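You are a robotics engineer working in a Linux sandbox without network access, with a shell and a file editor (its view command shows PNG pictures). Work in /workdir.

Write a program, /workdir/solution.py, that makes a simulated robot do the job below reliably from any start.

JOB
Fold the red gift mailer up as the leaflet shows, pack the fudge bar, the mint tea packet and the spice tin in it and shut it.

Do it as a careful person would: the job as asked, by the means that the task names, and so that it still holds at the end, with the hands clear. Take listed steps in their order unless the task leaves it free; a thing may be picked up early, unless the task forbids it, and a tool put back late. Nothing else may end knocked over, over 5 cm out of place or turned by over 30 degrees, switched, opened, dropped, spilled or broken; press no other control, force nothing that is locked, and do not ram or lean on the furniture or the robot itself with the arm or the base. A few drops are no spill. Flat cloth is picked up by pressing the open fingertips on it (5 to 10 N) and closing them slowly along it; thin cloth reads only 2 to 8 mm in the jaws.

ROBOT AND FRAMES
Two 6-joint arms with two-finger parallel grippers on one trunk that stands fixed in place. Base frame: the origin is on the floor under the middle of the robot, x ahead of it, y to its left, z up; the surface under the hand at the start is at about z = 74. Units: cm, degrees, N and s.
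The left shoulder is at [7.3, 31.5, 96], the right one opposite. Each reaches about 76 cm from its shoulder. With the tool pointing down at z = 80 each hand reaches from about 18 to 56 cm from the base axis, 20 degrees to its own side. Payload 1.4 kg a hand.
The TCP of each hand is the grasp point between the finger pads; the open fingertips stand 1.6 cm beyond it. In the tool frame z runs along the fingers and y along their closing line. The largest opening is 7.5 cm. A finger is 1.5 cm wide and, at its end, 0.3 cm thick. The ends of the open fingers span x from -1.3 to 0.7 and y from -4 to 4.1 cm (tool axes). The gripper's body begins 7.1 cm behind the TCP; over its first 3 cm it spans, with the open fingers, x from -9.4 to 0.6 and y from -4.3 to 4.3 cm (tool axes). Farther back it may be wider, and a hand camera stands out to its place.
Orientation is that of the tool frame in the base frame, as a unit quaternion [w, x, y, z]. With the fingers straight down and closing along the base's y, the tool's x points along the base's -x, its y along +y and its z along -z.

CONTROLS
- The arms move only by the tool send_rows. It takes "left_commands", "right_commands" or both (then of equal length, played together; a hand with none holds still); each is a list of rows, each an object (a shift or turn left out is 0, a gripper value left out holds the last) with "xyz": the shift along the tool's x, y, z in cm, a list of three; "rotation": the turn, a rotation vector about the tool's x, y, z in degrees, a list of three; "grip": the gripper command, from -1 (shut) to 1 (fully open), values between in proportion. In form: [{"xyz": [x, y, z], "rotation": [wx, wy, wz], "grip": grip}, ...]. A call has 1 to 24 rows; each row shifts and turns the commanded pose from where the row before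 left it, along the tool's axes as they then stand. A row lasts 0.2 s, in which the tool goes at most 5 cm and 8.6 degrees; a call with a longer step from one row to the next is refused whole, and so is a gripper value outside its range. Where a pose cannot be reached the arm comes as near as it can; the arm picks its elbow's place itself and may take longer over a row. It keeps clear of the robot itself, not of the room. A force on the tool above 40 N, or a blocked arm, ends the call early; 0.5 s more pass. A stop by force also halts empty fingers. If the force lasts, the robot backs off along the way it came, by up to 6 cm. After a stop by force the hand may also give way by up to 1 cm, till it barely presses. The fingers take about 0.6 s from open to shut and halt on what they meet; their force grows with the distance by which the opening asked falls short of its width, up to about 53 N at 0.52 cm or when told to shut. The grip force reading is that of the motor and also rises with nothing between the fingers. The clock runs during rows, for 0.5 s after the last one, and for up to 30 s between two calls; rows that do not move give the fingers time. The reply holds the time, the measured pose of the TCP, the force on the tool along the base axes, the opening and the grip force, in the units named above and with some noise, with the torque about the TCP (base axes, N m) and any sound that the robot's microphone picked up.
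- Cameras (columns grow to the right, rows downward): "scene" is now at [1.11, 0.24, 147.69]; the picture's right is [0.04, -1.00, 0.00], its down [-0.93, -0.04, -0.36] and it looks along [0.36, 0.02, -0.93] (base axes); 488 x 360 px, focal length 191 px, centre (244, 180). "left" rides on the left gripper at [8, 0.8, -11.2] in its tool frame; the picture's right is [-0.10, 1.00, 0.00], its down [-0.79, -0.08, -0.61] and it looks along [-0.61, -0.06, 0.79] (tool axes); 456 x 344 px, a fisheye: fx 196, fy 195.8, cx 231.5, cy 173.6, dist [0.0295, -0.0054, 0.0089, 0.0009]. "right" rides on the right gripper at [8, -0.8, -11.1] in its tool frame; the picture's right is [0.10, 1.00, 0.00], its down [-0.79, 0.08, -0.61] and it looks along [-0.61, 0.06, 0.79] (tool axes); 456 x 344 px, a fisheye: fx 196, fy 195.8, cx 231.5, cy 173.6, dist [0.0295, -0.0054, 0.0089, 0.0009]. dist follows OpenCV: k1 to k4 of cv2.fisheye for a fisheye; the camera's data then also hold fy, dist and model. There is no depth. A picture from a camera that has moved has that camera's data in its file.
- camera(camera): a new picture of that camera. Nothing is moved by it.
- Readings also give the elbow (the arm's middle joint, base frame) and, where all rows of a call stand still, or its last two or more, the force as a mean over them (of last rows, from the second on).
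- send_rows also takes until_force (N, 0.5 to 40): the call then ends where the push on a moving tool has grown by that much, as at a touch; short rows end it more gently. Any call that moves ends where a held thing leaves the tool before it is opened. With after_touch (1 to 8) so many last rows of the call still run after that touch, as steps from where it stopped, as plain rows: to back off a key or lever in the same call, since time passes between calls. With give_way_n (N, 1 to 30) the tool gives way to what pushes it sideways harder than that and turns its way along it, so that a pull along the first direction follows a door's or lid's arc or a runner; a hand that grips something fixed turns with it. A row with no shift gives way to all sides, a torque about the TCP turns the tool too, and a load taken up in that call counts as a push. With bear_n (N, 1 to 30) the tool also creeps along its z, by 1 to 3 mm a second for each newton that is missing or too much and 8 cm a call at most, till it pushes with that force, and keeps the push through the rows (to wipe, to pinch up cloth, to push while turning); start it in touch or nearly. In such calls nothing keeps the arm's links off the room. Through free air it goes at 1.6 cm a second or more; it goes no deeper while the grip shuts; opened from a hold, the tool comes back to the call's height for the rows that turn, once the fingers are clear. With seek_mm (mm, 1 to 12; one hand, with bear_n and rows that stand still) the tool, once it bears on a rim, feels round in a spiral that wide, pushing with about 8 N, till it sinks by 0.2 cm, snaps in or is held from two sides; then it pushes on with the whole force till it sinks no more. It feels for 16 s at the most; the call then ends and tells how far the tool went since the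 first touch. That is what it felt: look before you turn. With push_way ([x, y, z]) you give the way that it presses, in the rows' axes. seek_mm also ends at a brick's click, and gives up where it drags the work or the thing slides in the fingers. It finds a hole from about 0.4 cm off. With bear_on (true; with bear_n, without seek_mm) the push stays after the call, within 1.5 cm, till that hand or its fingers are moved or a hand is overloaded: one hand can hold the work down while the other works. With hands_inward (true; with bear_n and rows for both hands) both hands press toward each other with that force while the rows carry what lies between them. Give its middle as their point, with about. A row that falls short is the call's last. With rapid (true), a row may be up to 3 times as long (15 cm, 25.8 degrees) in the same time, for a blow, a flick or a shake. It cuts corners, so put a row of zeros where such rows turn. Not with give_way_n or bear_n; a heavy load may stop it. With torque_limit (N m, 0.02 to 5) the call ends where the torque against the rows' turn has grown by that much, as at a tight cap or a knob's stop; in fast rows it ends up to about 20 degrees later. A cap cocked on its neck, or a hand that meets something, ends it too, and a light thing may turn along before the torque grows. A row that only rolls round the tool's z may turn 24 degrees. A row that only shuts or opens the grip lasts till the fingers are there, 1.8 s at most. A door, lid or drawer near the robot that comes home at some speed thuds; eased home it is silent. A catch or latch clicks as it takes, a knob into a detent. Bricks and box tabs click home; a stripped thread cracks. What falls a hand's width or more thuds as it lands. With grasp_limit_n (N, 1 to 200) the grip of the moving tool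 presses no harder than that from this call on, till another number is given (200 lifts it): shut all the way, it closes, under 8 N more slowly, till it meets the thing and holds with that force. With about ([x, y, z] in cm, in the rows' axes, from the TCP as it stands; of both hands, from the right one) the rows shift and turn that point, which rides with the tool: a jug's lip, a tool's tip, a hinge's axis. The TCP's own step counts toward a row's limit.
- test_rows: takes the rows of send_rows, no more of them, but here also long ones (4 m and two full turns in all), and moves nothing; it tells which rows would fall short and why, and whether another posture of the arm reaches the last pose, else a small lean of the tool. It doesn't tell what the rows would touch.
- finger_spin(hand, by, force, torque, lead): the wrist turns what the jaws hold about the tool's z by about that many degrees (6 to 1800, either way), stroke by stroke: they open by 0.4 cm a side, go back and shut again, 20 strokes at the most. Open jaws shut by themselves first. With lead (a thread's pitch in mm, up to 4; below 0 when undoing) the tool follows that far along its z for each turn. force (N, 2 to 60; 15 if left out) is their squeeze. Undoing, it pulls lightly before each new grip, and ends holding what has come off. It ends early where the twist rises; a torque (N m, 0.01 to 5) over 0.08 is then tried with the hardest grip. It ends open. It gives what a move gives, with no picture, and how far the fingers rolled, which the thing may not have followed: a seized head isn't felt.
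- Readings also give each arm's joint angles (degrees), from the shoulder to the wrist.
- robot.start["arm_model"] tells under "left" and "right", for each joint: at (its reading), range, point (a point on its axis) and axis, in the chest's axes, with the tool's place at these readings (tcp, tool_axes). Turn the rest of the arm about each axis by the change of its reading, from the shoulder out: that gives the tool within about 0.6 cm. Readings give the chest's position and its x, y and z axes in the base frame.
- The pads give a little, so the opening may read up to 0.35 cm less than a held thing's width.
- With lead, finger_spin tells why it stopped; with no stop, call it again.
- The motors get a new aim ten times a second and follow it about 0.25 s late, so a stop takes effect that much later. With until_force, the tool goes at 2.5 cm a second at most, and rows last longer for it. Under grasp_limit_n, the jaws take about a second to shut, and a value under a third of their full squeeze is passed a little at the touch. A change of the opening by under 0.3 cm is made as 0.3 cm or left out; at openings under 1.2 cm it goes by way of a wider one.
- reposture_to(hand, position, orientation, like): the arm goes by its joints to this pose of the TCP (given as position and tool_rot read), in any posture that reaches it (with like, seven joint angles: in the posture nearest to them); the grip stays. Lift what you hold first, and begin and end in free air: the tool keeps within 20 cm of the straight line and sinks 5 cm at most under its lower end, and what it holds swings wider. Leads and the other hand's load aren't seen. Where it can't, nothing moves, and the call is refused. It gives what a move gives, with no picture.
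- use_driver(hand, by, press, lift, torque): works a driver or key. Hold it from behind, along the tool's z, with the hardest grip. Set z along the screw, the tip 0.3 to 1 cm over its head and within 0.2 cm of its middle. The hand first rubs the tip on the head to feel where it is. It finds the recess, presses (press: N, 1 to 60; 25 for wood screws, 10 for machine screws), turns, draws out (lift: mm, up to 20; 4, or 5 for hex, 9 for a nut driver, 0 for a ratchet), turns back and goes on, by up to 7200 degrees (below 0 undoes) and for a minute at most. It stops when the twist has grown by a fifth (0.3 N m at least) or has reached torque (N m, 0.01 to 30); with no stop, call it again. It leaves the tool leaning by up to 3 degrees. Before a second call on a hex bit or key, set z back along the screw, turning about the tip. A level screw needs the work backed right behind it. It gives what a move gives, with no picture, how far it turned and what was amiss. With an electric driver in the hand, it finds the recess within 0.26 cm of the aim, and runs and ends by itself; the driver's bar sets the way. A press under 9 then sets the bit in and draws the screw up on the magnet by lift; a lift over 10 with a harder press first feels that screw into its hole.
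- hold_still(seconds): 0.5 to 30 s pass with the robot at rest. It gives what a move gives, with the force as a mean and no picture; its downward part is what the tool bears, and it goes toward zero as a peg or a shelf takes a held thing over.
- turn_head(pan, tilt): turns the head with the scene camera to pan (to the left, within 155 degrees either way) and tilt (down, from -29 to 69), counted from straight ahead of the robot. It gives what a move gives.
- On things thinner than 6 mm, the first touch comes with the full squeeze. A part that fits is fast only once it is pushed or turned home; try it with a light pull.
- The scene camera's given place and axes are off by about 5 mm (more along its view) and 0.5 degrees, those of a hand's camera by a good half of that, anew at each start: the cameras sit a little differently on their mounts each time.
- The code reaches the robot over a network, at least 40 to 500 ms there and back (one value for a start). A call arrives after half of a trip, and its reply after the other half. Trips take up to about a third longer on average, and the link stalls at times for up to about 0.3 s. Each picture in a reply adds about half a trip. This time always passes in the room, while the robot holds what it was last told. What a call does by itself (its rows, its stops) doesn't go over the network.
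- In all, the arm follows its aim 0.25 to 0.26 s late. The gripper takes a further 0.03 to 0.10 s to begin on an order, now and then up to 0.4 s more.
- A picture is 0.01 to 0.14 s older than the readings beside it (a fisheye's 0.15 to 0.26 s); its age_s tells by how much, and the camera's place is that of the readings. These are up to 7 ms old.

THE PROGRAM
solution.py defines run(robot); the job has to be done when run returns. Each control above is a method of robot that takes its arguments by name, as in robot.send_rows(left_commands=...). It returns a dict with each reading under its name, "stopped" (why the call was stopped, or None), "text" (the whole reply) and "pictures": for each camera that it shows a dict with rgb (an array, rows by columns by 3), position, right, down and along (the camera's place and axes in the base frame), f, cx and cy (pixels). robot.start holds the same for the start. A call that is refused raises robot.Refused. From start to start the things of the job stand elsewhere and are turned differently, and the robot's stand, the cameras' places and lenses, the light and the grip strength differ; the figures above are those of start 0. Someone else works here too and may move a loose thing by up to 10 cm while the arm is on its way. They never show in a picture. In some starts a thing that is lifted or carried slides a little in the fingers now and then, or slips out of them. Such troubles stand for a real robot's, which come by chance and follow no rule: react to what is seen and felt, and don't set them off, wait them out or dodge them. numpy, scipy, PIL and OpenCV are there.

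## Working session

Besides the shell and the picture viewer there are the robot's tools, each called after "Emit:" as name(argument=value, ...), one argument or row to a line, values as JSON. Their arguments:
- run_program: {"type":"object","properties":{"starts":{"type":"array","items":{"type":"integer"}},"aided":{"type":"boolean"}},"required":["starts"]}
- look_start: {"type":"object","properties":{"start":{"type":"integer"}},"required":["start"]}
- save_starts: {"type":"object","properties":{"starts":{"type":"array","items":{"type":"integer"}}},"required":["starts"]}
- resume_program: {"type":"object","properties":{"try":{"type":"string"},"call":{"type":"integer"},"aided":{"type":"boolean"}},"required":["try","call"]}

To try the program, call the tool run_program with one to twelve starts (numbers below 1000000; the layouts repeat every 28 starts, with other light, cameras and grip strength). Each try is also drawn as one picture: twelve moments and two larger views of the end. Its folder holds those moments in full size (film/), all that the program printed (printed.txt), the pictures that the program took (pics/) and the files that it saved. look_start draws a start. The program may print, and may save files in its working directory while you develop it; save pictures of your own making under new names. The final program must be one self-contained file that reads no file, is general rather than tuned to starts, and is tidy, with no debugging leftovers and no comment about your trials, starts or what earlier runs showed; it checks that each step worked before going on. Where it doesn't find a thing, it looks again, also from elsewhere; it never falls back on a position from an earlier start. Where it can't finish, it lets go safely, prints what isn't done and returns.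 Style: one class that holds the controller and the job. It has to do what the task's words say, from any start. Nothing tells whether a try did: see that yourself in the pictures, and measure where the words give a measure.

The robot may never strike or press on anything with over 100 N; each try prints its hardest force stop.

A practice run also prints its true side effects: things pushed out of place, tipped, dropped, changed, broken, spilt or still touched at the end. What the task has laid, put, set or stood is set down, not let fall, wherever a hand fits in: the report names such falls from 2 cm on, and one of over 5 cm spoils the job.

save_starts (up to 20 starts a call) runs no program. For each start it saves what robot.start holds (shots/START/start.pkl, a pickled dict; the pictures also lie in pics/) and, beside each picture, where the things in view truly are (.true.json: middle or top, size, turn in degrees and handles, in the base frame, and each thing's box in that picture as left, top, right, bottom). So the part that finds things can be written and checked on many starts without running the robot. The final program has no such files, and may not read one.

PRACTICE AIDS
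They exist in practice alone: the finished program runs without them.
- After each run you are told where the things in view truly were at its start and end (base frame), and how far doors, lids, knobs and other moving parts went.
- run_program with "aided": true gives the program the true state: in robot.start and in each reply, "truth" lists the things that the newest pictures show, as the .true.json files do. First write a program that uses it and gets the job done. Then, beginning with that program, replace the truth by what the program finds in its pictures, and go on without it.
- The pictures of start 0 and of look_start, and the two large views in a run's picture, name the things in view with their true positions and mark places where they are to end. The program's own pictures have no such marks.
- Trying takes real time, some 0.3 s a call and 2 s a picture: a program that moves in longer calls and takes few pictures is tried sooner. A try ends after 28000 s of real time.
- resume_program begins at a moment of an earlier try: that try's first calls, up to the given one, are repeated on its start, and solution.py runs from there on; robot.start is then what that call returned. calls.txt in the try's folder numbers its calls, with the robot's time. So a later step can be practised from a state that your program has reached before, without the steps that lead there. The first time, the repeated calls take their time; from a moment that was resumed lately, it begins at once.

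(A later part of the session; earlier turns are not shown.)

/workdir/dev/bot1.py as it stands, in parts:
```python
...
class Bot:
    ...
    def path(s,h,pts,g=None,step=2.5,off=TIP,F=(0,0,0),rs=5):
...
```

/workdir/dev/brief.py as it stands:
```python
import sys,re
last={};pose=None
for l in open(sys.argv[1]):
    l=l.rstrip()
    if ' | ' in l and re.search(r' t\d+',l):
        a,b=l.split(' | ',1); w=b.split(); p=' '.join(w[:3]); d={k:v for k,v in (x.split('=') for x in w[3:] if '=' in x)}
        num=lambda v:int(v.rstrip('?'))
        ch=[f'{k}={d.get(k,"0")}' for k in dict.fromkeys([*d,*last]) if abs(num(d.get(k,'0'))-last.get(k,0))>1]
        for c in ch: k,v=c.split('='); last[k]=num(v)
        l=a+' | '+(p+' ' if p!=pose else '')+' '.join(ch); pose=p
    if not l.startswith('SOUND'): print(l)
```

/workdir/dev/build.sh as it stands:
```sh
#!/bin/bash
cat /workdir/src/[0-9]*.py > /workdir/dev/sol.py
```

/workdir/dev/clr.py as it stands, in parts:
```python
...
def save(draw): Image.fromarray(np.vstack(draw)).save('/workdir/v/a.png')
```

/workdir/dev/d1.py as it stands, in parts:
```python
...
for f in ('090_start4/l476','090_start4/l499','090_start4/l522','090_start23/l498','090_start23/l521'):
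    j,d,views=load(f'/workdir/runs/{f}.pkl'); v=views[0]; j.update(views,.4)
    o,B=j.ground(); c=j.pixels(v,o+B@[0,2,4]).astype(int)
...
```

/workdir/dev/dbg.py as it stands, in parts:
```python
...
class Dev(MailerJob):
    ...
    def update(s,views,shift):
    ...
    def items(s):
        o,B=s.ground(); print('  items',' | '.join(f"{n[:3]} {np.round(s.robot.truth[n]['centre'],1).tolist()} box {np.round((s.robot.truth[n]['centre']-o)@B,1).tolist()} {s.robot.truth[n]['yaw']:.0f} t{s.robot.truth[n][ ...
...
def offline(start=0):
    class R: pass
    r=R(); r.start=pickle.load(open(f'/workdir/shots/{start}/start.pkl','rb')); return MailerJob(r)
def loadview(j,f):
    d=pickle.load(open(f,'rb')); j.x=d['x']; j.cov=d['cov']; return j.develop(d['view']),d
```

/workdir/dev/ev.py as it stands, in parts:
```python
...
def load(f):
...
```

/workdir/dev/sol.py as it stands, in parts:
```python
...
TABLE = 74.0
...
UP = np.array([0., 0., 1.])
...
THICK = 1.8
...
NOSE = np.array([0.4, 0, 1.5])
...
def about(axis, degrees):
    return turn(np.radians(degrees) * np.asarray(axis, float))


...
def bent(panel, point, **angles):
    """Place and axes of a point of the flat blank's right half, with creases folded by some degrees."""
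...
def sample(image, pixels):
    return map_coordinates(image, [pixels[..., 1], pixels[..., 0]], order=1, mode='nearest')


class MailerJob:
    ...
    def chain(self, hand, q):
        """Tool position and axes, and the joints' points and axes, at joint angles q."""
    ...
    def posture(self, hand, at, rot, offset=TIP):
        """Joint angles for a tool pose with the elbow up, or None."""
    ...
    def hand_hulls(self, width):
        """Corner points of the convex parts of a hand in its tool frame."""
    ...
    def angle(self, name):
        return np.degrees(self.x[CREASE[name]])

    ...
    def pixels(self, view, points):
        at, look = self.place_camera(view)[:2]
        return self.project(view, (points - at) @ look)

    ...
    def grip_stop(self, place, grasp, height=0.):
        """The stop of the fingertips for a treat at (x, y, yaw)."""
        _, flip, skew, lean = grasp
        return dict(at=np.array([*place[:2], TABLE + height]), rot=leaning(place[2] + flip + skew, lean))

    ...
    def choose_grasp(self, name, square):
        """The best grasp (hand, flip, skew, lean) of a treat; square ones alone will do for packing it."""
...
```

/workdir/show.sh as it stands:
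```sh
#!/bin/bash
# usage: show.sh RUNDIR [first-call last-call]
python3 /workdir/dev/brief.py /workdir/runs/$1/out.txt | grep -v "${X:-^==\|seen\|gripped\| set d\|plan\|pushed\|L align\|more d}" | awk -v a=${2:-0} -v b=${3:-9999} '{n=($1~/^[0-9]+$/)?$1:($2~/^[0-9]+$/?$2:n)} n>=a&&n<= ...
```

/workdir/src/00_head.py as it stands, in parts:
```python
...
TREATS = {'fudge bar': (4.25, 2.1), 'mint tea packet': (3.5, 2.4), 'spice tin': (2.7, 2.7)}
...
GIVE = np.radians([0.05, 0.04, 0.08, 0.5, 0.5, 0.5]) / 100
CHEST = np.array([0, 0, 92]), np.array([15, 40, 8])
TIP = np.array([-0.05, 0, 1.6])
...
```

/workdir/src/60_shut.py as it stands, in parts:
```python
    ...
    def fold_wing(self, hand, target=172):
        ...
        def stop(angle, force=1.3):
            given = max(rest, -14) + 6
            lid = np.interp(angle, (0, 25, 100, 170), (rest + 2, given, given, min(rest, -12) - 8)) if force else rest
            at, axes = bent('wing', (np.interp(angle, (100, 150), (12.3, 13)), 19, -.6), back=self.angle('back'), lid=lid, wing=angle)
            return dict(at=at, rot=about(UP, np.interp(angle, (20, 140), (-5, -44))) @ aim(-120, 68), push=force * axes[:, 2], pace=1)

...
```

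Emit:
resume_program(
  try="091_start0",
  call=518,
  aided=true,
)

```text
start 0: the program ran to its end; ended at 1003 s after 24 calls; force stops 0; side effects: treats front is still touched; picture: runs/092_start0/film.png
truly, at the start (base frame, cm): red gift mailer middle [32.0, 9.2, 74.1], turned -108.0 degrees; fudge bar middle [42.1, 36.6, 74.9], turned 139.0 degrees; red gift mailer inside top [32.4, 9.0, 74.3], turned -108.0 degrees; mint tea packet middle [54.6, 30.0, 74.9], turned -149.0 degrees; spice tin middle [58.2, -20.1, 74.9], turned -178.0 degrees; red gift mailer right outer wall middle [28.0, -3.2, 74.1], turned to -0.0 degrees (shut 90.0, open 0.0); red gift mailer right wall top middle [26.8, -7.0, 74.1], turned to 0.0 degrees (shut 90.0, open 0.0); red gift mailer right inner wall middle [25.6, -10.7, 74.1], turned to 0.0 degrees (shut 90.0, open 0.0); red gift mailer right front ear middle [19.7, 1.0, 74.1], turned to -0.0 degrees (shut 90.0, open 0.0); red gift mailer right back ear middle [37.2, -4.6, 74.1], turned to 0.0 degrees (shut 90.0, open 0.0); red gift mailer front wall middle [23.2, 12.0, 74.1], turned to -0.0 degrees (shut 90.0, open 0.0); red gift mailer back wall middle [40.9, 6.3, 74.1], turned to -0.0 degrees (shut 90.0, open 0.0); red gift mailer right lid wing middle [46.2, -6.9, 74.1], turned to 0.0 degrees (shut 90.0, open 0.0); red gift mailer lid middle [49.6, 3.5, 74.1], turned to -0.0 degrees (shut 90.0, open 0.0); red gift mailer left front ear middle [26.8, 22.9, 74.1], turned to -0.0 degrees (shut 90.0, open 0.0); red gift mailer left outer wall middle [36.0, 21.5, 74.1], turned to -0.0 degrees (shut 90.0, open 0.0)
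truly, at the end (base frame, cm): red gift mailer middle [39.8, 1.4, 74.1], turned -90.0 degrees; fudge bar middle [39.7, 4.1, 75.2], turned 179.0 degrees; red gift mailer inside top [40.2, 1.4, 74.3], turned -90.0 degrees; mint tea packet middle [40.1, -1.6, 75.2], turned -179.0 degrees; spice tin middle [40.5, 1.5, 77.0], turned 172.0 degrees; red gift mailer front wall middle [34.2, 1.3, 77.8], turned to 91.1 degrees (shut 90.0, open 0.0); red gift mailer right inner wall middle [39.9, -7.3, 78.0], turned to 98.9 degrees (shut 90.0, open 0.0); red gift mailer right outer wall middle [39.9, -8.0, 77.8], turned to 89.7 degrees (shut 90.0, open 0.0); red gift mailer right wall top middle [39.9, -7.7, 81.5], turned to 80.4 degrees (shut 90.0, open 0.0); red gift mailer back wall middle [45.5, 1.4, 77.8], turned to 89.3 degrees (shut 90.0, open 0.0); red gift mailer left inner wall middle [39.8, 10.0, 78.0], turned to 99.2 degrees (shut 90.0, open 0.0); red gift mailer left wall top middle [39.8, 10.4, 81.5], turned to 80.1 degrees (shut 90.0, open 0.0); red gift mailer left outer wall middle [39.8, 10.7, 77.8], turned to 89.7 degrees (shut 90.0, open 0.0); red gift mailer left lid wing middle [47.4, 12.3, 86.6], turned to 11.6 degrees (shut 90.0, open 0.0); red gift mailer lid middle [48.0, 1.4, 86.4], turned to -25.8 degrees (shut 90.0, open 0.0); red gift mailer right lid wing middle [48.1, -9.5, 86.3], turned to -0.1 degrees (shut 90.0, open 0.0)
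truly, parts that move: red gift mailer right outer wall turns from 90 (shut) to 0 (open) degrees: -0 at the start, -1.5 to 90.4 on the way, 89.7 at the end; red gift mailer right wall top turns from 90 (shut) to 0 (open) degrees: 0 at the start, -0.2 to 98 on the way, 80.4 at the end; red gift mailer right inner wall turns from 90 (shut) to 0 (open) degrees: 0 at the start, 0 to 110 on the way, 98.9 at the end; red gift mailer right front ear turns from 90 (shut) to 0 (open) degrees: -0 at the start, -8.3 to 155.9 on the way, 89.5 at the end; red gift mailer right back ear turns from 90 (shut) to 0 (open) degrees: 0 at the start, -43.3 to 153.8 on the way, 89.5 at the end; red gift mailer front wall turns from 90 (shut) to 0 (open) degrees: -0 at the start, -0 to 139.1 on the way, 91.1 at the end; red gift mailer back wall turns from 90 (shut) to 0 (open) degrees: -0 at the start, -0 to 161.3 on the way, 89.3 at the end; red gift mailer right lid wing turns from 90 (shut) to 0 (open) degrees: 0 at the start, -0.1 to 0 on the way, -0.1 at the end
```

```bash
cd /workdir; sed 's/ lfe=[0-9?]* lbe=[0-9?]*//; s/ lo=.*//; s/ front=.. back=..//' runs/092_start0/out.txt
```

```text
520  . 0.0,-0.0,0.0 d -11.9,10.0,11.9 at -11.4,9.6,11.9 F -3,9,-3 | 39.8,1.4,74.1 -90 t0 lid=-26 flap=73? lw=13
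521  . -0.2,-1.2,0.4 d -12.4,7.3,13.2 at -12.0,7.1,13.4 F -2,8,-3 | 39.8,1.4,74.1 -90 t0 lid=-23 flap=73? lw=26
522  . -0.5,-1.2,0.1 d -12.2,5.1,13.6 at -12.0,4.7,13.6 F -3,7,-3 | 39.8,1.4,74.1 -90 t0 lid=-22 flap=73? lw=46
523  . -0.8,-1.0,0.1 d -11.8,4.1,13.7 at -11.5,3.4,13.7 F -4,7,-3 | 39.8,1.4,74.1 -90 t0 lid=-22 flap=73? lw=57
524  . -1.1,-0.8,0.1 d -11.2,3.3,13.8 at -10.6,2.3,13.7 F -1,6,-3 | 39.8,1.4,74.1 -90 t0 lid=-25 flap=73? lw=24
525  . -1.2,-0.5,0.1 d -10.4,2.6,13.9 at -9.6,1.7,13.9 F -2,5,-4 | 39.8,1.4,74.1 -90 t0 lid=-25 flap=73? lw=24
526  . -1.3,-0.1,0.0 d -9.4,2.2,13.9 at -8.8,1.3,13.8 F -1,4,-4 | 39.8,1.4,74.1 -90 t0 lid=-25 flap=73? lw=24
527  . -1.3,0.2,-0.0 d -8.3,2.0,13.9 at -7.7,1.5,14.1 F -1,3,-4 | 39.8,1.4,74.1 -90 t0 lid=-25 flap=73? lw=24
528  . -1.2,0.5,-0.1 d -7.2,2.6,14.3 at -6.7,2.3,14.5 F -1,5,-3 | 39.8,1.4,74.1 -90 t0 lid=-24 flap=73? lw=24
529  . -1.0,0.8,-0.3 d -6.0,3.6,14.5 at -5.6,3.6,15.0 F -0,1,2 | 39.8,1.4,74.1 -90 t0 lid=-24 flap=71 lw=24
530  . -0.8,0.9,-0.4 d -4.9,4.8,14.4 at -4.5,4.9,14.7 F -2,-3,4 | 39.8,1.4,74.1 -90 t0 lid=-24 flap=71 lw=24
531  . -0.5,1.0,-0.6 d -4.0,6.4,13.9 at -4.1,6.6,13.8 F -2,-5,3 | 39.8,1.4,74.1 -90 t0 lid=-25 flap=71 lw=10
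532  . -0.2,1.0,-0.8 d -3.5,7.9,13.2 at -3.7,8.2,12.9 F -3,-5,3 | 39.8,1.4,74.1 -90 t0 lid=-29 flap=71
532 over d -3.5,7.9,13.2 at -3.7,8.2,12.9 F -3,-5,3 | 39.8,1.4,74.1 -90 t0 lid=-29 flap=71
534  . 0.0,0.0,0.0 d -4.3,5.8,14.2 at -4.1,6.1,14.5 F 2,4,-4 | 39.8,1.4,74.1 -90 t0 lid=-26 flap=71 lw=12
535  . 0.0,0.0,0.0 d -6.1,3.4,14.4 at -5.9,3.6,14.4 F 2,4,-5 | 39.8,1.4,74.1 -90 t0 lid=-26 flap=71 lw=12
536  . 0.0,0.0,0.0 d -8.2,2.0,14.0 at -8.0,2.5,14.1 F 1,-5,3 | 39.8,1.4,74.1 -90 t0 lid=-27 flap=71? lw=12
537  . 0.0,0.0,0.0 d -10.0,2.4,13.9 at -9.9,3.1,14.2 F 1,-3,3 | 39.8,1.4,74.1 -90 t0 lid=-27 flap=71? lw=12
538  . 0.0,0.0,0.0 d -22.0,0.4,15.9 at -22.0,1.0,15.8 F 3,-4,1 | 39.8,1.4,74.1 -90 t0 lid=-27? flap=71? lw=12?
542 L fold_wing<job [-0.3,-0.3,-0.7] | 39.8,1.4,74.1 -90 t0 lid=-26 flap=73? lw=12
== end call 542 t=1001.7
```

```bash
cd /workdir; python3 - <<'E'
import sys; sys.path.insert(0,'/workdir/dev'); from ed import *
sub('src/60_shut.py', """            given = max(rest, -14) + 6
            lid = np.interp(angle, (0, 25, 100, 170), (rest + 2, given, given, min(rest, -12) - 8)) if force else rest
            at, axes = bent('wing', (np.interp(angle, (100, 150), (12.3, 13)), 19, -.6), back=self.angle('back'), lid=lid, wing=angle)
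""", """            lid = rest + np.interp(angle, (0, 25, 90, 170), (2, 5, 3, -11)) * (force > 0)
            x = np.interp(angle, (0, 45, 100, 150), (12.3, 11.7, 11.7, 12.9))
            at, axes = bent('wing', (x, 19, -.6), back=self.angle('back'), lid=lid, wing=angle)
""")
E
bash dev/build.sh
```

```text
(no output)
```

Emit:
resume_program(
  try="091_start0",
  call=518,
  aided=true,
)

```text
start 0: the program ran to its end; ended at 1001 s after 24 calls; force stops 0; side effects: treats front is still touched; picture: runs/093_start0/film.png
truly, at the start (base frame, cm): red gift mailer middle [32.0, 9.2, 74.1], turned -108.0 degrees; fudge bar middle [42.1, 36.6, 74.9], turned 139.0 degrees; red gift mailer inside top [32.4, 9.0, 74.3], turned -108.0 degrees; mint tea packet middle [54.6, 30.0, 74.9], turned -149.0 degrees; spice tin middle [58.2, -20.1, 74.9], turned -178.0 degrees; red gift mailer right outer wall middle [28.0, -3.2, 74.1], turned to -0.0 degrees (shut 90.0, open 0.0); red gift mailer right wall top middle [26.8, -7.0, 74.1], turned to 0.0 degrees (shut 90.0, open 0.0); red gift mailer right inner wall middle [25.6, -10.7, 74.1], turned to 0.0 degrees (shut 90.0, open 0.0); red gift mailer right front ear middle [19.7, 1.0, 74.1], turned to -0.0 degrees (shut 90.0, open 0.0); red gift mailer right back ear middle [37.2, -4.6, 74.1], turned to 0.0 degrees (shut 90.0, open 0.0); red gift mailer front wall middle [23.2, 12.0, 74.1], turned to -0.0 degrees (shut 90.0, open 0.0); red gift mailer back wall middle [40.9, 6.3, 74.1], turned to -0.0 degrees (shut 90.0, open 0.0); red gift mailer right lid wing middle [46.2, -6.9, 74.1], turned to 0.0 degrees (shut 90.0, open 0.0); red gift mailer lid middle [49.6, 3.5, 74.1], turned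 to -0.0 degrees (shut 90.0, open 0.0); red gift mailer left front ear middle [26.8, 22.9, 74.1], turned to -0.0 degrees (shut 90.0, open 0.0); red gift mailer left outer wall middle [36.0, 21.5, 74.1], turned to -0.0 degrees (shut 90.0, open 0.0)
truly, at the end (base frame, cm): red gift mailer middle [39.8, 1.4, 74.1], turned -90.0 degrees; fudge bar middle [39.7, 4.1, 75.2], turned 179.0 degrees; red gift mailer inside top [40.2, 1.4, 74.3], turned -90.0 degrees; mint tea packet middle [40.1, -1.6, 75.2], turned -179.0 degrees; spice tin middle [40.5, 1.5, 77.0], turned 172.0 degrees; red gift mailer front wall middle [34.2, 1.3, 77.8], turned to 91.1 degrees (shut 90.0, open 0.0); red gift mailer right inner wall middle [39.9, -7.3, 78.0], turned to 98.9 degrees (shut 90.0, open 0.0); red gift mailer right outer wall middle [39.9, -8.0, 77.8], turned to 89.7 degrees (shut 90.0, open 0.0); red gift mailer right wall top middle [39.9, -7.7, 81.5], turned to 80.4 degrees (shut 90.0, open 0.0); red gift mailer right back ear middle [43.0, -7.6, 77.7], turned to 89.5 degrees (shut 90.0, open 0.0); red gift mailer back wall middle [45.5, 1.4, 77.8], turned to 89.3 degrees (shut 90.0, open 0.0); red gift mailer left inner wall middle [39.8, 10.0, 78.0], turned to 99.2 degrees (shut 90.0, open 0.0); red gift mailer left wall top middle [39.8, 10.4, 81.5], turned to 80.1 degrees (shut 90.0, open 0.0); red gift mailer left outer wall middle [39.8, 10.7, 77.8], turned to 89.7 degrees (shut 90.0, open 0.0); red gift mailer lid middle [48.0, 1.4, 86.4], turned to -25.8 degrees (shut 90.0, open 0.0); red gift mailer left lid wing middle [45.6, 9.1, 87.5], turned to 101.4 degrees (shut 90.0, open 0.0)
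truly, parts that move: red gift mailer right outer wall turns from 90 (shut) to 0 (open) degrees: -0 at the start, -0 to 89.7 on the way, 89.7 at the end; red gift mailer right wall top turns from 90 (shut) to 0 (open) degrees: 0 at the start, 0 to 80.4 on the way, 80.4 at the end; red gift mailer right inner wall turns from 90 (shut) to 0 (open) degrees: 0 at the start, 0 to 99 on the way, 98.9 at the end; red gift mailer right front ear turns from 90 (shut) to 0 (open) degrees: -0 at the start, -0 to -0 on the way, -0 at the end; red gift mailer right back ear turns from 90 (shut) to 0 (open) degrees: 0 at the start, 0 to 89.5 on the way, 89.5 at the end; red gift mailer front wall turns from 90 (shut) to 0 (open) degrees: -0 at the start, -0 to 91.1 on the way, 91.1 at the end; red gift mailer back wall turns from 90 (shut) to 0 (open) degrees: -0 at the start, -0 to 90.5 on the way, 89.3 at the end; red gift mailer right lid wing turns from 90 (shut) to 0 (open) degrees: 0 at the start, -0.1 to 0 on the way, -0.1 at the end
```

```bash
cd /workdir; sed 's/ lfe=[0-9?]* lbe=[0-9?]*//; s/ lo=.*//; s/ front=.. back=..//' runs/093_start0/out.txt; X=zzz W=200 ./show.sh 091_start3 | head -70
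```

```text
520  . 0.0,-0.0,0.0 d -11.9,10.0,11.9 at -11.5,9.6,11.8 F -3,9,-4 | 39.8,1.4,74.1 -90 t0 lid=-26 flap=71 lw=13
521  . -0.2,-1.2,0.5 d -12.2,8.0,12.9 at -11.9,7.9,12.9 F -2,8,-3 | 39.8,1.4,74.1 -90 t0 lid=-24 flap=71 lw=17
522  . -0.5,-1.1,0.5 d -11.9,7.0,13.4 at -11.7,6.5,13.5 F -4,6,-2 | 39.8,1.4,74.1 -90 t0 lid=-20 flap=71 lw=32
523  . -0.8,-0.9,0.4 d -11.4,6.3,13.7 at -11.0,5.4,13.8 F -4,7,-3 | 39.8,1.4,74.1 -90 t0 lid=-18 flap=71 lw=47
524  . -1.1,-0.7,0.3 d -10.8,5.7,14.0 at -10.5,4.9,13.8 F -3,5,-3 | 39.8,1.4,74.1 -90 t0 lid=-16 flap=71 lw=55
525  . -1.2,-0.4,0.2 d -10.1,5.2,14.2 at -9.9,4.7,14.0 F -3,6,-3 | 39.8,1.4,74.1 -90 t0 lid=-16 flap=71 lw=67
526  . -1.3,-0.1,0.1 d -9.3,4.9,14.4 at -9.2,4.5,14.1 F -3,5,-3 | 39.8,1.4,74.1 -90 t0 lid=-16 flap=71 lw=79
527  . -1.3,0.2,-0.1 d -8.4,5.0,14.5 at -8.1,4.4,14.2 F -3,5,-4 | 39.8,1.4,74.1 -90 t0 lid=-21 flap=71 lw=97
528  . -1.2,0.4,-0.3 d -7.4,5.1,14.6 at -7.0,4.7,14.5 F -1,5,-3 | 39.8,1.4,74.1 -90 t0 lid=-24 flap=71 lw=110
529  . -1.0,0.7,-0.4 d -6.2,5.5,14.6 at -5.9,5.2,14.6 F -1,4,-5 | 39.8,1.4,74.1 -90 t0 lid=-26 flap=71 lw=123
530  . -0.8,0.9,-0.6 d -5.0,6.1,14.3 at -4.6,5.8,14.3 F -1,0,4 | 39.8,1.4,74.1 -90 t0 lid=-28 flap=71 lw=137
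531  . -0.5,1.0,-0.7 d -4.1,7.1,13.8 at -4.1,7.1,13.6 F -4,-6,3 | 39.8,1.4,74.1 -90 t0 lid=-32 flap=71 lw=151
532  . -0.2,1.0,-0.8 d -3.6,8.2,13.0 at -3.6,8.3,12.8 F -4,-5,5 | 39.8,1.4,74.1 -90 t0 lid=-33 flap=71 lw=172
532 over d -3.6,8.2,13.0 at -3.6,8.3,12.8 F -4,-5,5 | 39.8,1.4,74.1 -90 t0 lid=-33 flap=71 lw=172
534  . 0.0,0.0,0.0 d -4.4,6.7,14.0 at -4.1,6.7,14.2 F 2,4,-4 | 39.8,1.4,74.1 -90 t0 lid=-30 flap=71 lw=148
535  . 0.0,0.0,0.0 d -6.3,5.4,14.6 at -6.2,5.7,14.8 F 1,4,-5 | 39.8,1.4,74.1 -90 t0 lid=-27 flap=71 lw=122
536  . 0.0,0.0,0.0 d -8.3,5.0,14.5 at -8.1,5.3,14.7 F 1,-5,3 | 39.8,1.4,74.1 -90 t0 lid=-26 flap=71 lw=102
537  . 0.0,0.0,0.0 d -9.8,5.1,14.3 at -9.7,5.7,14.7 F 1,-5,2 | 39.8,1.4,74.1 -90 t0 lid=-26 flap=71 lw=101
538  . 0.0,0.0,0.0 d -21.8,3.1,16.3 at -21.8,3.4,16.2 F 4,-4,1 | 39.8,1.4,74.1 -90 t0 lid=-26 flap=71? lw=101
542 L fold_wing<job [-0.3,-0.3,-0.9] | 39.8,1.4,74.1 -90 t0 lid=-26 flap=73? lw=101
== end call 542 t=1000.4
0 >> the blank is not found | 32.0,8.9,74.1 -81 t0 
== 000 call 0 t=0.0
36 calibrated 0.98 | 
bias [-0.09 -0.26 -0.16] edge [18.25  0.  ] place (np.complex128(35+6j), np.float64(-1.5707963267948966))
36 >> the front wall is not up | 
== 036 call 36 t=50.5
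NOTE 46 left hand out of reach, approached as far as the arm can row 2 (row 2: the arm would meet the robot's body; short by 1.0 cm and 0.0 degrees)
48 mint tea packet [ 22.3  45.4 144.6] seen [ 22.3  46.  142.5] 0.83 (0, 28) | 
NOTE 49 left hand out of reach, approached as far as the arm can row 1 (row 1: the arm would meet the robot's body; short by 1.6 cm and 1.0 degrees)
49 TROUBLE left hand out of reach, approached as far as the arm can: row 1 (row 1: the arm would meet the robot's body; short by 1.6 cm and 1.0 degrees) | 
NOTE 50 left hand out of reach, approached as far as the arm can row 1 (row 1: the arm would meet the robot's body; short by 0.4 cm and 1.0 degrees)
55 L insist<insist [] | 
55 >> the front wall is not up | 
== 055 call 55 t=69.4
NOTE 65 left hand out of reach, approached as far as the arm can row 2 (row 2: the arm would meet the robot's body; short by 1.0 cm and 0.0 degrees)
67 mint tea packet [ 22.5  45.4 144.6] seen [ 22.3  46.  142.5] 0.83 (0, 28) | 
NOTE 68 left hand out of reach, approached as far as the arm can row 1 (row 1: the arm would meet the robot's body; short by 1.5 cm and 1.0 degrees)
68 TROUBLE left hand out of reach, approached as far as the arm can: row 1 (row 1: the arm would meet the robot's body; short by 1.5 cm and 1.0 degrees) | 
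NOTE 69 left hand out of reach, approached as far as the arm can row 1 (row 1: the arm would meet the robot's body; short by 0.5 cm and 1.0 degrees)
74 L insist<insist [] | 
74 >> the front wall is not up | 
== 074 call 74 t=86.7
NOTE 84 left hand out of reach, approached as far as the arm can row 2 (row 2: the arm would meet the robot's body; short by 1.5 cm and 0.0 degrees)
86 mint tea packet [ 22.3  45.4 142.5] seen [ 22.4  45.9 142.5] 0.83 (0, 28) | 
NOTE 87 left hand out of reach, approached as far as the arm can row 1 (row 1: the arm would meet the robot's body; short by 1.4 cm and 0.0 degrees)
87 TROUBLE left hand out of reach, approached as far as the arm can: row 1 (row 1: the arm would meet the robot's body; short by 1.4 cm and 0.0 degrees) | 
NOTE 88 left hand out of reach, approached as far as the arm can row 1 (row 1: the arm would meet the robot's body; short by 0.4 cm and 1.0 degrees)
93 L insist<insist [] | 
93 >> the front wall is not up | 
== 093 call 93 t=103.9
ABORT the front wall is not up
== end call 93 t=103.9
```

```bash
cd /workdir; sed -n 40,52p runs/091_start3/calls.txt | cut -c1-200; python3 - <<'E'
import sys; sys.path.insert(0,'/workdir/dev')
from dbg import *
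j=offline(3); st=pickle.load(open('runs/091_start3/m_055.pkl','rb'))['state']; j.__dict__.update(st)
print(j.treats)
g=j.choose_grasp('mint tea packet',True); print(g)
for h in (9,6,3,0):
    s=j.grip_stop(j.treats['mint tea packet'],g,h); q=j.posture(g[0],s['at'],s['rot'],NOSE); p,rot,pts,_=j.chain(g[0],q)
    print(h,np.degrees(q).round(0),pts.round(1).tolist())
    for hull in j.hand_hulls(7.5):
        P=p+hull@rot.T; print('   ',P.min(0).round(1),P.max(0).round(1))
E
```

```text
40 55.0 s camera
41 56.3 s turn_head
42 56.4 s camera
43 57.7 s turn_head
44 57.8 s camera
45 60.3 s send_rows
46 61.3 s send_rows
47 62.2 s send_rows
48 62.4 s camera
49 63.5 s send_rows
50 64.3 s send_rows
51 65.2 s send_rows
52 66.8 s send_rows
{'fudge bar': array([ 33.45,  46.55, 131.79]), 'mint tea packet': array([ 22.25,  46.  , 142.5 ]), 'spice tin': array([ 32.25, -22.4 ,   0.  ])}
('left', np.int64(0), 0, 28)
9 [-55.  -1. 137.  45.  62. -93.] [[6.0, 30.0, 91.9], [7.1, 31.6, 96.0], [6.9, 31.4, 122.4], [19.0, 48.8, 108.6], [21.1, 51.9, 101.2], [20.2, 47.6, 98.1]]
    [20.7 46.2 82.7] [29.6 53.8 95.3]
    [14.7 38.3 82.7] [23.6 45.9 95.3]
    [14.8 39.6 89.6] [28.8 53.2 97.8]
    [12.7 42.4 93.9] [ 25.5  54.4 107.5]
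    [ 7.7 46.7 88.9] [20.4 57.9 98.3]
6 [-55.   4. 141.  36.  62. -93.] [[6.0, 30.0, 91.9], [7.1, 31.6, 96.0], [8.2, 33.2, 122.3], [19.0, 48.8, 105.6], [21.1, 51.9, 98.2], [20.2, 47.6, 95.1]]
    [20.7 46.2 79.7] [29.6 53.8 92.3]
    [14.7 38.3 79.7] [23.6 45.9 92.3]
    [14.8 39.6 86.6] [28.8 53.2 94.8]
    [12.7 42.4 90.9] [ 25.5  54.4 104.5]
    [ 7.7 46.7 85.9] [20.4 57.9 95.3]
3 [-55.  10. 144.  28.  62. -93.] [[6.0, 30.0, 91.9], [7.1, 31.6, 96.0], [9.8, 35.4, 122.0], [19.0, 48.8, 102.6], [21.1, 51.9, 95.2], [20.2, 47.6, 92.1]]
    [20.7 46.2 76.7] [29.6 53.8 89.3]
    [14.7 38.3 76.7] [23.6 45.9 89.3]
    [14.8 39.6 83.6] [28.8 53.2 91.8]
    [12.7 42.4 87.9] [ 25.5  54.4 101.5]
    [ 7.7 46.7 82.9] [20.4 57.9 92.3]
0 [-55.  17. 145.  19.  62. -93.] [[6.0, 30.0, 91.9], [7.1, 31.6, 96.0], [11.5, 38.0, 121.2], [19.0, 48.8, 99.6], [21.1, 51.9, 92.2], [20.2, 47.6, 89.1]]
    [20.7 46.2 73.7] [29.6 53.8 86.3]
    [14.7 38.3 73.7] [23.6 45.9 86.3]
    [14.8 39.6 80.6] [28.8 53.2 88.8]
    [12.7 42.4 84.9] [25.5 54.4 98.5]
    [ 7.7 46.7 79.9] [20.4 57.9 89.3]
```

View /workdir/runs/091_start3/film.png

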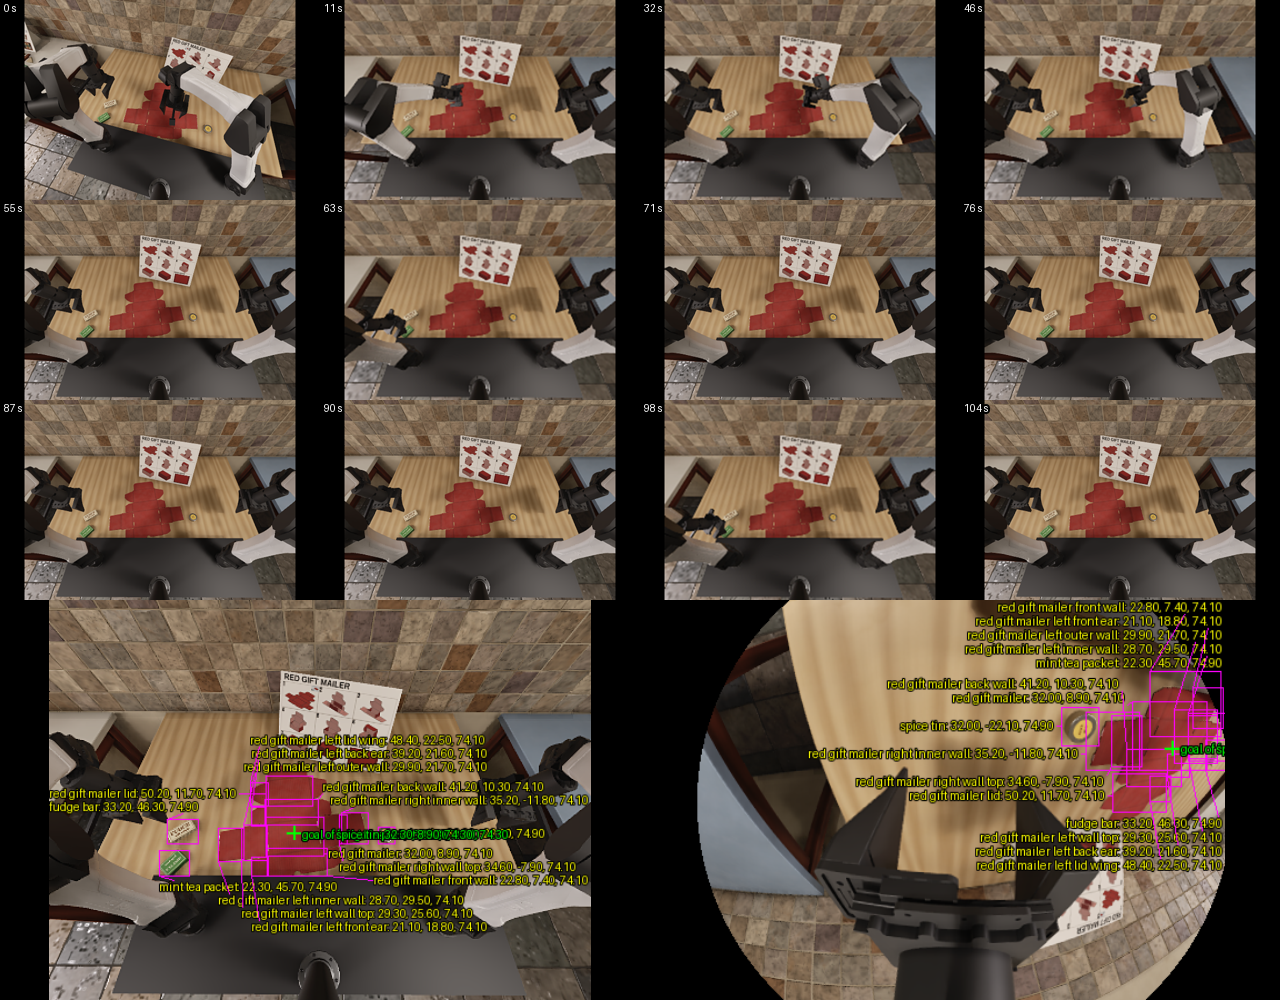

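```bash
cd /workdir; python3 - <<'E'
import sys; sys.path.insert(0,'/workdir/dev'); from ed import *
sub('src/00_head.py','np.array([15, 40, 8])','np.array([15, 58, 8])')
E
bash dev/build.sh; cat > dev/g1.py <<'E'
import sys,json; sys.path.insert(0,'/workdir/dev')
from dbg import *
for s in range(28):
    j=offline(s); T={}
    for f in glob.glob(f'/workdir/shots/{s}/pics/*.true.json'):
        d=json.load(open(f)); d=d if isinstance(d,list) else d.get('things',d)
        for t in d:
            if t['name'] in TREATS: T[t['name']]=np.array([*t['centre'][:2],t['yaw']])
    o=f'{s}:'
    for n,p in T.items():
        j.treats[n]=p; g=j.choose_grasp(n,True); sq=bool(g); g=g or j.choose_grasp(n,False)
        o+=f" {n[:3]} {p.round(0).tolist()} {'sq' if sq else (g and (g[0][0],int(g[1]),g[2],g[3]))} |"
    print(o)
E
python3 dev/g1.py
```

```text
0: fud [42.0, 37.0, 139.0] sq | min [55.0, 30.0, -149.0] sq | spi [58.0, -20.0, -178.0] sq |
1: fud [46.0, 26.0, -28.0] sq | min [33.0, 26.0, -66.0] sq | spi [37.0, -45.0, 127.0] sq |
2: fud [24.0, 38.0, -154.0] ('l', 0, 0, -20) | min [40.0, 45.0, -33.0] sq | spi [33.0, -22.0, -150.0] sq |
3: fud [33.0, 46.0, -52.0] sq | min [22.0, 46.0, 142.0] None | spi [32.0, -22.0, -170.0] sq |
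4: fud [53.0, 41.0, -31.0] sq | min [68.0, 34.0, -96.0] None | spi [46.0, -17.0, 94.0] sq |
5: fud [47.0, 34.0, -78.0] sq | min [54.0, 24.0, -162.0] sq | spi [46.0, -38.0, -138.0] sq |
6: fud [53.0, 24.0, 93.0] sq | min [70.0, 13.0, 30.0] None | spi [42.0, -40.0, 91.0] sq |
7: fud [31.0, 36.0, 80.0] sq | min [59.0, 31.0, 135.0] sq | spi [51.0, -18.0, 26.0] sq |
8: fud [31.0, 40.0, 157.0] ('l', 0, 0, 15) | min [49.0, 19.0, 148.0] sq | spi [43.0, -42.0, 145.0] sq |
9: fud [38.0, 29.0, -105.0] sq | min [47.0, 34.0, 167.0] sq | spi [43.0, -42.0, 147.0] sq |
10: fud [48.0, 47.0, -93.0] sq | min [30.0, 44.0, -156.0] ('l', 0, 0, 5) | spi [48.0, -20.0, 95.0] sq |
11: fud [44.0, 17.0, -98.0] sq | min [63.0, 32.0, -51.0] sq | spi [42.0, -30.0, -80.0] sq |
12: fud [56.0, 20.0, 15.0] sq | min [46.0, 34.0, 78.0] sq | spi [44.0, -36.0, -123.0] sq |
13: fud [66.0, 35.0, -103.0] None | min [53.0, 32.0, 35.0] sq | spi [55.0, -17.0, -122.0] sq |
14: fud [51.0, 35.0, 100.0] sq | min [60.0, 36.0, -116.0] sq | spi [55.0, -12.0, -172.0] sq |
15: fud [49.0, 29.0, 6.0] sq | min [30.0, 8.0, -122.0] sq | spi [40.0, -32.0, 31.0] sq |
16: fud [31.0, 50.0, -177.0] ('l', 0, 0, 5) | min [36.0, 40.0, -134.0] sq | spi [40.0, -28.0, 44.0] sq |
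17: fud [33.0, 42.0, -168.0] ('l', 0, 0, 15) | min [42.0, 28.0, -42.0] sq | spi [51.0, -27.0, -121.0] sq |
18: fud [62.0, 35.0, -135.0] sq | min [61.0, 22.0, -63.0] sq | spi [42.0, -44.0, 39.0] sq |
19: fud [40.0, 32.0, -108.0] sq | min [65.0, 36.0, 26.0] sq | spi [51.0, -31.0, -4.0] sq |
20: fud [50.0, 51.0, -28.0] sq | min [42.0, 39.0, 45.0] sq | spi [49.0, -28.0, 59.0] sq |
21: fud [56.0, 41.0, -113.0] sq | min [60.0, 29.0, -4.0] sq | spi [44.0, -36.0, -90.0] sq |
22: fud [63.0, 31.0, -159.0] sq | min [54.0, 46.0, 141.0] sq | spi [51.0, -28.0, -23.0] sq |
23: fud [33.0, 23.0, 168.0] ('l', 0, 0, 15) | min [44.0, 34.0, 10.0] sq | spi [40.0, -31.0, 176.0] sq |
24: fud [28.0, 31.0, 73.0] sq | min [47.0, 29.0, -53.0] sq | spi [29.0, -29.0, 83.0] sq |
25: fud [74.0, 42.0, -56.0] None | min [51.0, 32.0, 89.0] sq | spi [38.0, -23.0, 86.0] sq |
26: fud [56.0, 31.0, -8.0] sq | min [44.0, 28.0, 32.0] sq | spi [35.0, -41.0, 141.0] sq |
27: fud [30.0, 40.0, 15.0] ('l', 180, 0, 5) | min [46.0, 42.0, 136.0] sq | spi [28.0, -31.0, 37.0] sq |
```

```bash
cd /workdir; for s in 5 9; do X=zzz W=200 ./show.sh 091_start$s | head -24; ls runs/091_start$s/p*.png | xargs -n1 basename | tr '\n' ' '; done; cat dev/mont.py
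```

```text
0 >> the blank is not found | 42.3,-3.7,74.1 -69 t0 
== 000 call 0 t=0.0
36 calibrated 0.98 | 
bias [-0.71  0.72  0.94] edge [24.25 -0.02] place (np.complex128(39+0j), np.float64(-1.5707963267948966))
36 >> the front wall is not up | 
== 036 call 36 t=48.4
50 fudge bar [ 46.6  35.6 101.8] seen [45.9 35.8 99.6] 0.64 (0, 28) | 
53 fudge bar [45.9 35.8 99.6] seen [46.2 34.6 97.5] 0.51 (0, 28) | 
57 gripped 4.25 2.7 -0.1 d -33.3,18.0,0.3 at -33.2,17.7,0.3 F 1,1,-0 | 
STOP 58 stopped in row 4 (left hand): the held thing left the tool;  [0.5, 0.0, -0.6] [0.3, 0.0, -0.4]
58 stopped in row 4 (left hand): the held thing left the tool; the commanded pose is now the measured one | 
58 set d -33.6,18.2,3.6 at -33.6,18.2,3.6 F 0,0,-1 | 
68 fudge bar [46.6 35.4 93.2] seen [ 41.4  52.8 101.8] 0.61 (0, 28) | 
77 fudge bar [46.6 35.4 93.2] seen [ 41.4  52.5 101.8] 0.61 (0, 28) | 
86 fudge bar [46.6 35.4 93.2] seen [41.4 51.9 99.6] 0.62 (0, 28) | 
95 fudge bar [46.6 35.4 93.2] seen [ 41.5  52.1 101.8] 0.62 (0, 28) | 
104 fudge bar [46.6 35.4 93.2] seen [41.4 53.1 99.6] 0.61 (0, 28) | 
107 TROUBLE the fudge bar cannot be moved aside | 
108 L insist<insist [] | 
108 >> the front wall is not up | 
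== 108 call 108 t=145.0
122 fudge bar [46.7 35.4 93.2] seen [ 41.4  52.8 101.8] 0.61 (0, 28) | 
131 fudge bar [46.6 35.4 93.2] seen [ 41.4  52.5 101.8] 0.61 (0, 28) | 
140 fudge bar [46.8 35.6 93.2] seen [ 41.7  52.8 101.8] 0.60 (0, 28) | 
p003_scene.png p006_left.png p009_left.png p012_left.png p015_left.png p018_left.png p022_right.png p025_right.png p028_right.png p031_right.png p034_right.png p036_scene.png p038_scene.png p040_scene.png p042_scene.png p044_scene.png p046_scene.png p050_left.png p053_left.png p064_scene.png p068_left.png p073_scene.png p077_left.png p082_scene.png p086_left.png p091_scene.png p095_left.png p100_scene.png p104_left.png p110_scene.png p112_scene.png p114_scene.png p116_scene.png p118_scene.png p122_left.png p127_scene.png p131_left.png p136_scene.png p140_left.png p145_scene.png p149_left.png p154_scene.png p158_left.png p163_scene.png p167_left.png p173_scene.png p175_scene.png p177_scene.png p179_scene.png p181_scene.png p185_left.png p190_scene.png p194_left.png p199_scene.png p203_left.png p208_scene.png p212_left.png p217_scene.png p221_left.png p226_scene.png p230_left.png 0 >> the blank is not found | 44.6,-9.6,74.1 -86 t0 
== 000 call 0 t=0.0
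36 calibrated 0.99 | 
bias [1.52 1.55 1.85] edge [31.25 -0.03] place (np.complex128(42+0j), np.float64(-1.710422666954443))
36 >> the front wall is not up | 
== 036 call 36 t=54.1
49 fudge bar [39.  30.3 76.1] seen [39.6 32.2 76.1] 0.59 (0, 28) | 
52 fudge bar [39.6 32.2 76.1] seen None 0.41 (0, 28) | 
61 fudge bar [39.  30.3 76.1] seen [39.6 32.4 76.1] 0.58 (0, 28) | 
64 fudge bar [39.6 32.4 76.1] seen None 0.39 (0, 28) | 
73 fudge bar [39.  30.3 76.1] seen [39.6 32.4 76.1] 0.58 (0, 28) | 
76 fudge bar [39.6 32.4 76.1] seen None 0.38 (0, 28) | 
85 fudge bar [39.  30.3 76.1] seen [39.6 32.4 76.1] 0.59 (0, 28) | 
88 fudge bar [39.6 32.4 76.1] seen None 0.40 (0, 28) | 
97 fudge bar [39.  30.4 76.1] seen [39.4 31.7 76.1] 0.58 (0, 28) | 
100 fudge bar [39.4 31.7 76.1] seen None 0.45 (0, 28) | 
109 fudge bar [39.  30.3 76.1] seen [39.6 32.3 76.1] 0.60 (0, 28) | 
112 fudge bar [39.6 32.3 76.1] seen None 0.38 (0, 28) | 
115 TROUBLE the fudge bar cannot be moved aside | 
116 L insist<insist [] | 
116 >> the front wall is not up | 
== 116 call 116 t=159.8
128 fudge bar [39.  30.3 76.1] seen [39.6 32.2 76.1] 0.59 (0, 28) | 
131 fudge bar [39.6 32.2 76.1] seen None 0.42 (0, 28) | 
p003_scene.png p006_left.png p009_left.png p012_left.png p015_left.png p018_left.png p022_right.png p025_right.png p028_right.png p031_right.png p034_right.png p036_scene.png p039_scene.png p041_scene.png p043_scene.png p045_scene.png p049_left.png p052_left.png p057_scene.png p061_left.png p064_left.png p069_scene.png p073_left.png p076_left.png p081_scene.png p085_left.png p088_left.png p093_scene.png p097_left.png p100_left.png p105_scene.png p109_left.png p112_left.png p118_scene.png p120_scene.png p122_scene.png p124_scene.png p128_left.png p131_left.png p136_scene.png p140_left.png p143_left.png p148_scene.png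 p152_left.png p155_left.png p160_scene.png p164_left.png p167_left.png p172_scene.png p176_left.png p179_left.png p184_scene.png p188_left.png p191_left.png p197_scene.png p199_scene.png p201_scene.png p203_scene.png p207_left.png p210_left.png p215_scene.png p219_left.png p222_left.png p227_scene.png p231_left.png p234_left.png p239_scene.png p243_left.png p246_left.png p251_scene.png p255_left.png p258_left.png p263_scene.png p267_left.png p270_left.png import sys
from PIL import Image, ImageDraw
def mont(files,out,cols=3,scale=1.0):
    ims=[Image.open(f).convert('RGB') for f in files]
    w=int(max(i.width for i in ims)*scale); h=int(max(i.height for i in ims)*scale)
    W=Image.new('RGB',(w*cols,h*((len(ims)+cols-1)//cols)))
    for k,(f,i) in enumerate(zip(files,ims)):
        i=i.resize((int(i.width*scale),int(i.height*scale)),Image.LANCZOS); ImageDraw.Draw(i).text((3,3),f.split('/')[-1],fill=(255,255,0)); W.paste(i,((k%cols)*w,(k//cols)*h))
    W.save(out)
if __name__=='__main__': mont(sys.argv[3:],'/workdir/v/a.png',int(sys.argv[1]),float(sys.argv[2]))
```

```bash
cd /workdir; python3 dev/mont.py 3 1 runs/091_start5/p0{50,53,68}_left.png runs/091_start9/p0{49,52}_left.png runs/091_start9/p045_scene.png
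```

```text
(no output)
```

View /workdir/v/a.png

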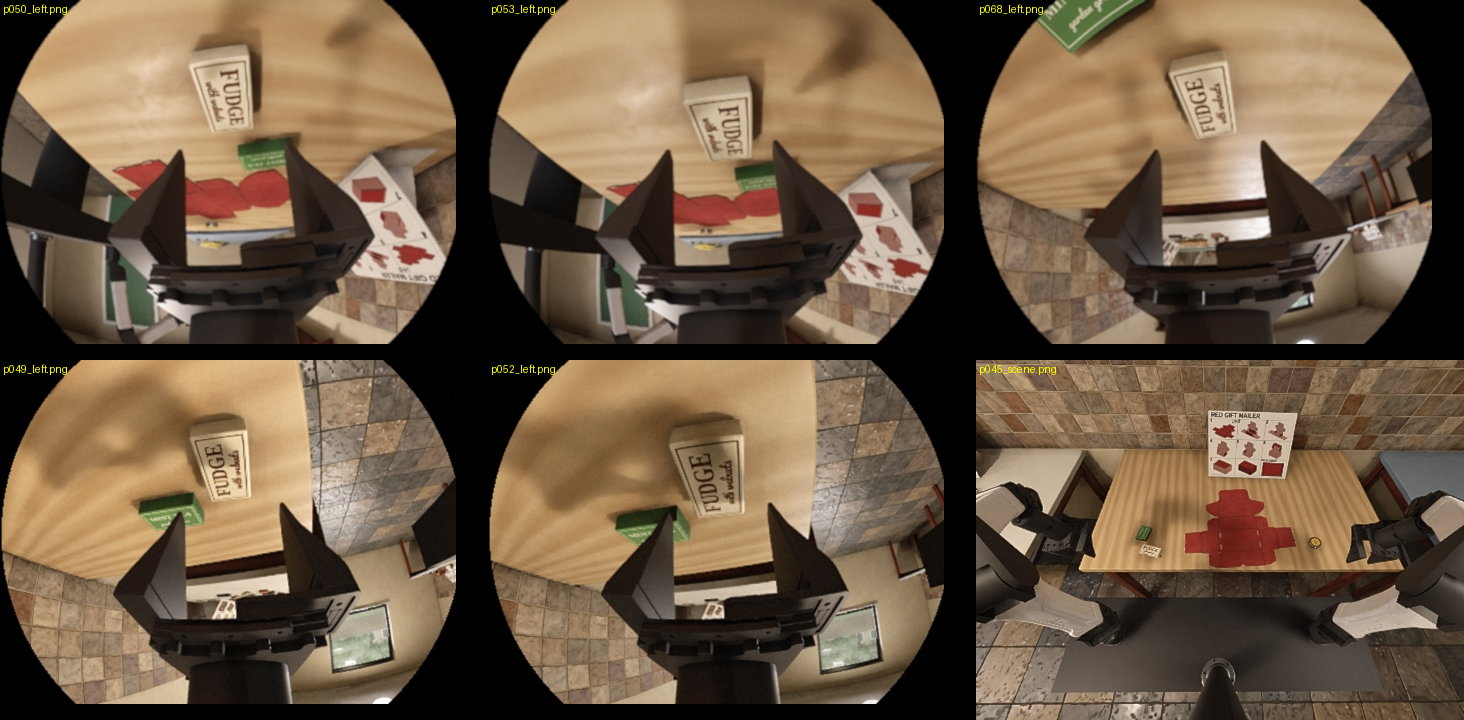

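```bash
cd /workdir; cat > dev/t4.py <<'E'
import sys; sys.path.insert(0,'/workdir/dev')
from dbg import *
j=offline(5); ims=[]
for f,pl in (('091_start5/p050_left',None),('091_start5/p053_left',None),('091_start5/p068_left',(46.6,35.4,95)),('091_start9/p049_left',(39.6,32.2,76)),('091_start9/p052_left',(39.6,32.2,76)),('091_start9/p045_scene',(39,30.3,76))):
    v,d=loadview(j,f'runs/{f}.pkl'); pl=pl or (46.2,34.8,102)
    s=np.arange(-7,7,.05); g=np.stack(np.broadcast_arrays(s,s[:,None],0),-1)@about(UP,pl[2]).T+[pl[0],pl[1],TABLE+THICK]
    px=j.pixels(v,g); im=np.stack([sample(v['rgb'][...,c].astype(float),px) for c in range(3)],-1).astype(np.uint8)
    L=sample(v['light'],px).astype(np.float32); bh=cv2.morphologyEx(L,cv2.MORPH_BLACKHAT,np.ones((11,11),np.uint8))
    im2=np.repeat(np.clip(bh*600,0,255).astype(np.uint8)[...,None],3,2)
    for k in range(0,280,20): im[k,:4]=im[:4,k]=0
    ims.append(np.vstack([im,im2])); print(f,d['truth']['fudge bar']['centre'],d['truth']['fudge bar']['yaw'],d['truth']['fudge bar'].get('size'))
Image.fromarray(np.hstack(ims)).save('v/a.png')
E
python3 dev/t4.py; ls runs | tail -60 | tr '\n' ' '; ls runs/*/p*_left.pkl runs/*/p*_right.pkl | wc -l
```

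```text
091_start5/p050_left [47.4, 34.4, 74.9] -78.0 [8.5, 4.2, 1.8]
091_start5/p053_left [47.4, 34.4, 74.9] -78.0 [8.5, 4.2, 1.8]
091_start5/p068_left [47.4, 34.4, 74.9] -82.0 [8.5, 4.2, 1.8]
091_start9/p049_left [38.5, 28.9, 74.9] -105.0 [8.5, 4.2, 1.8]
091_start9/p052_left [38.5, 28.9, 74.9] -105.0 [8.5, 4.2, 1.8]
091_start9/p045_scene [38.5, 28.9, 74.9] -105.0 [8.5, 4.2, 1.8]
065_start12 066_start12 067_start12 068_start12 069_start12 070_start12 071_start0 071_start1 071_start10 071_start14 071_start15 071_start19 071_start23 071_start24 071_start25 071_start27 071_start6 071_start7 072_start12 073_start12 074_start12 075_start0 076_start0 077_start0 078_start0 079_start0 080_start0 081_start0 082_start0 083_start0 084_start0 085_start0 086_start0 087_start0 088_start0 089_start1 089_start22 089_start4 090_start0 090_start1 090_start10 090_start2 090_start22 090_start23 090_start4 090_start5 091_start0 091_start1 091_start10 091_start13 091_start2 091_start22 091_start27 091_start3 091_start5 091_start6 091_start7 091_start9 092_start0 093_start0 825
```

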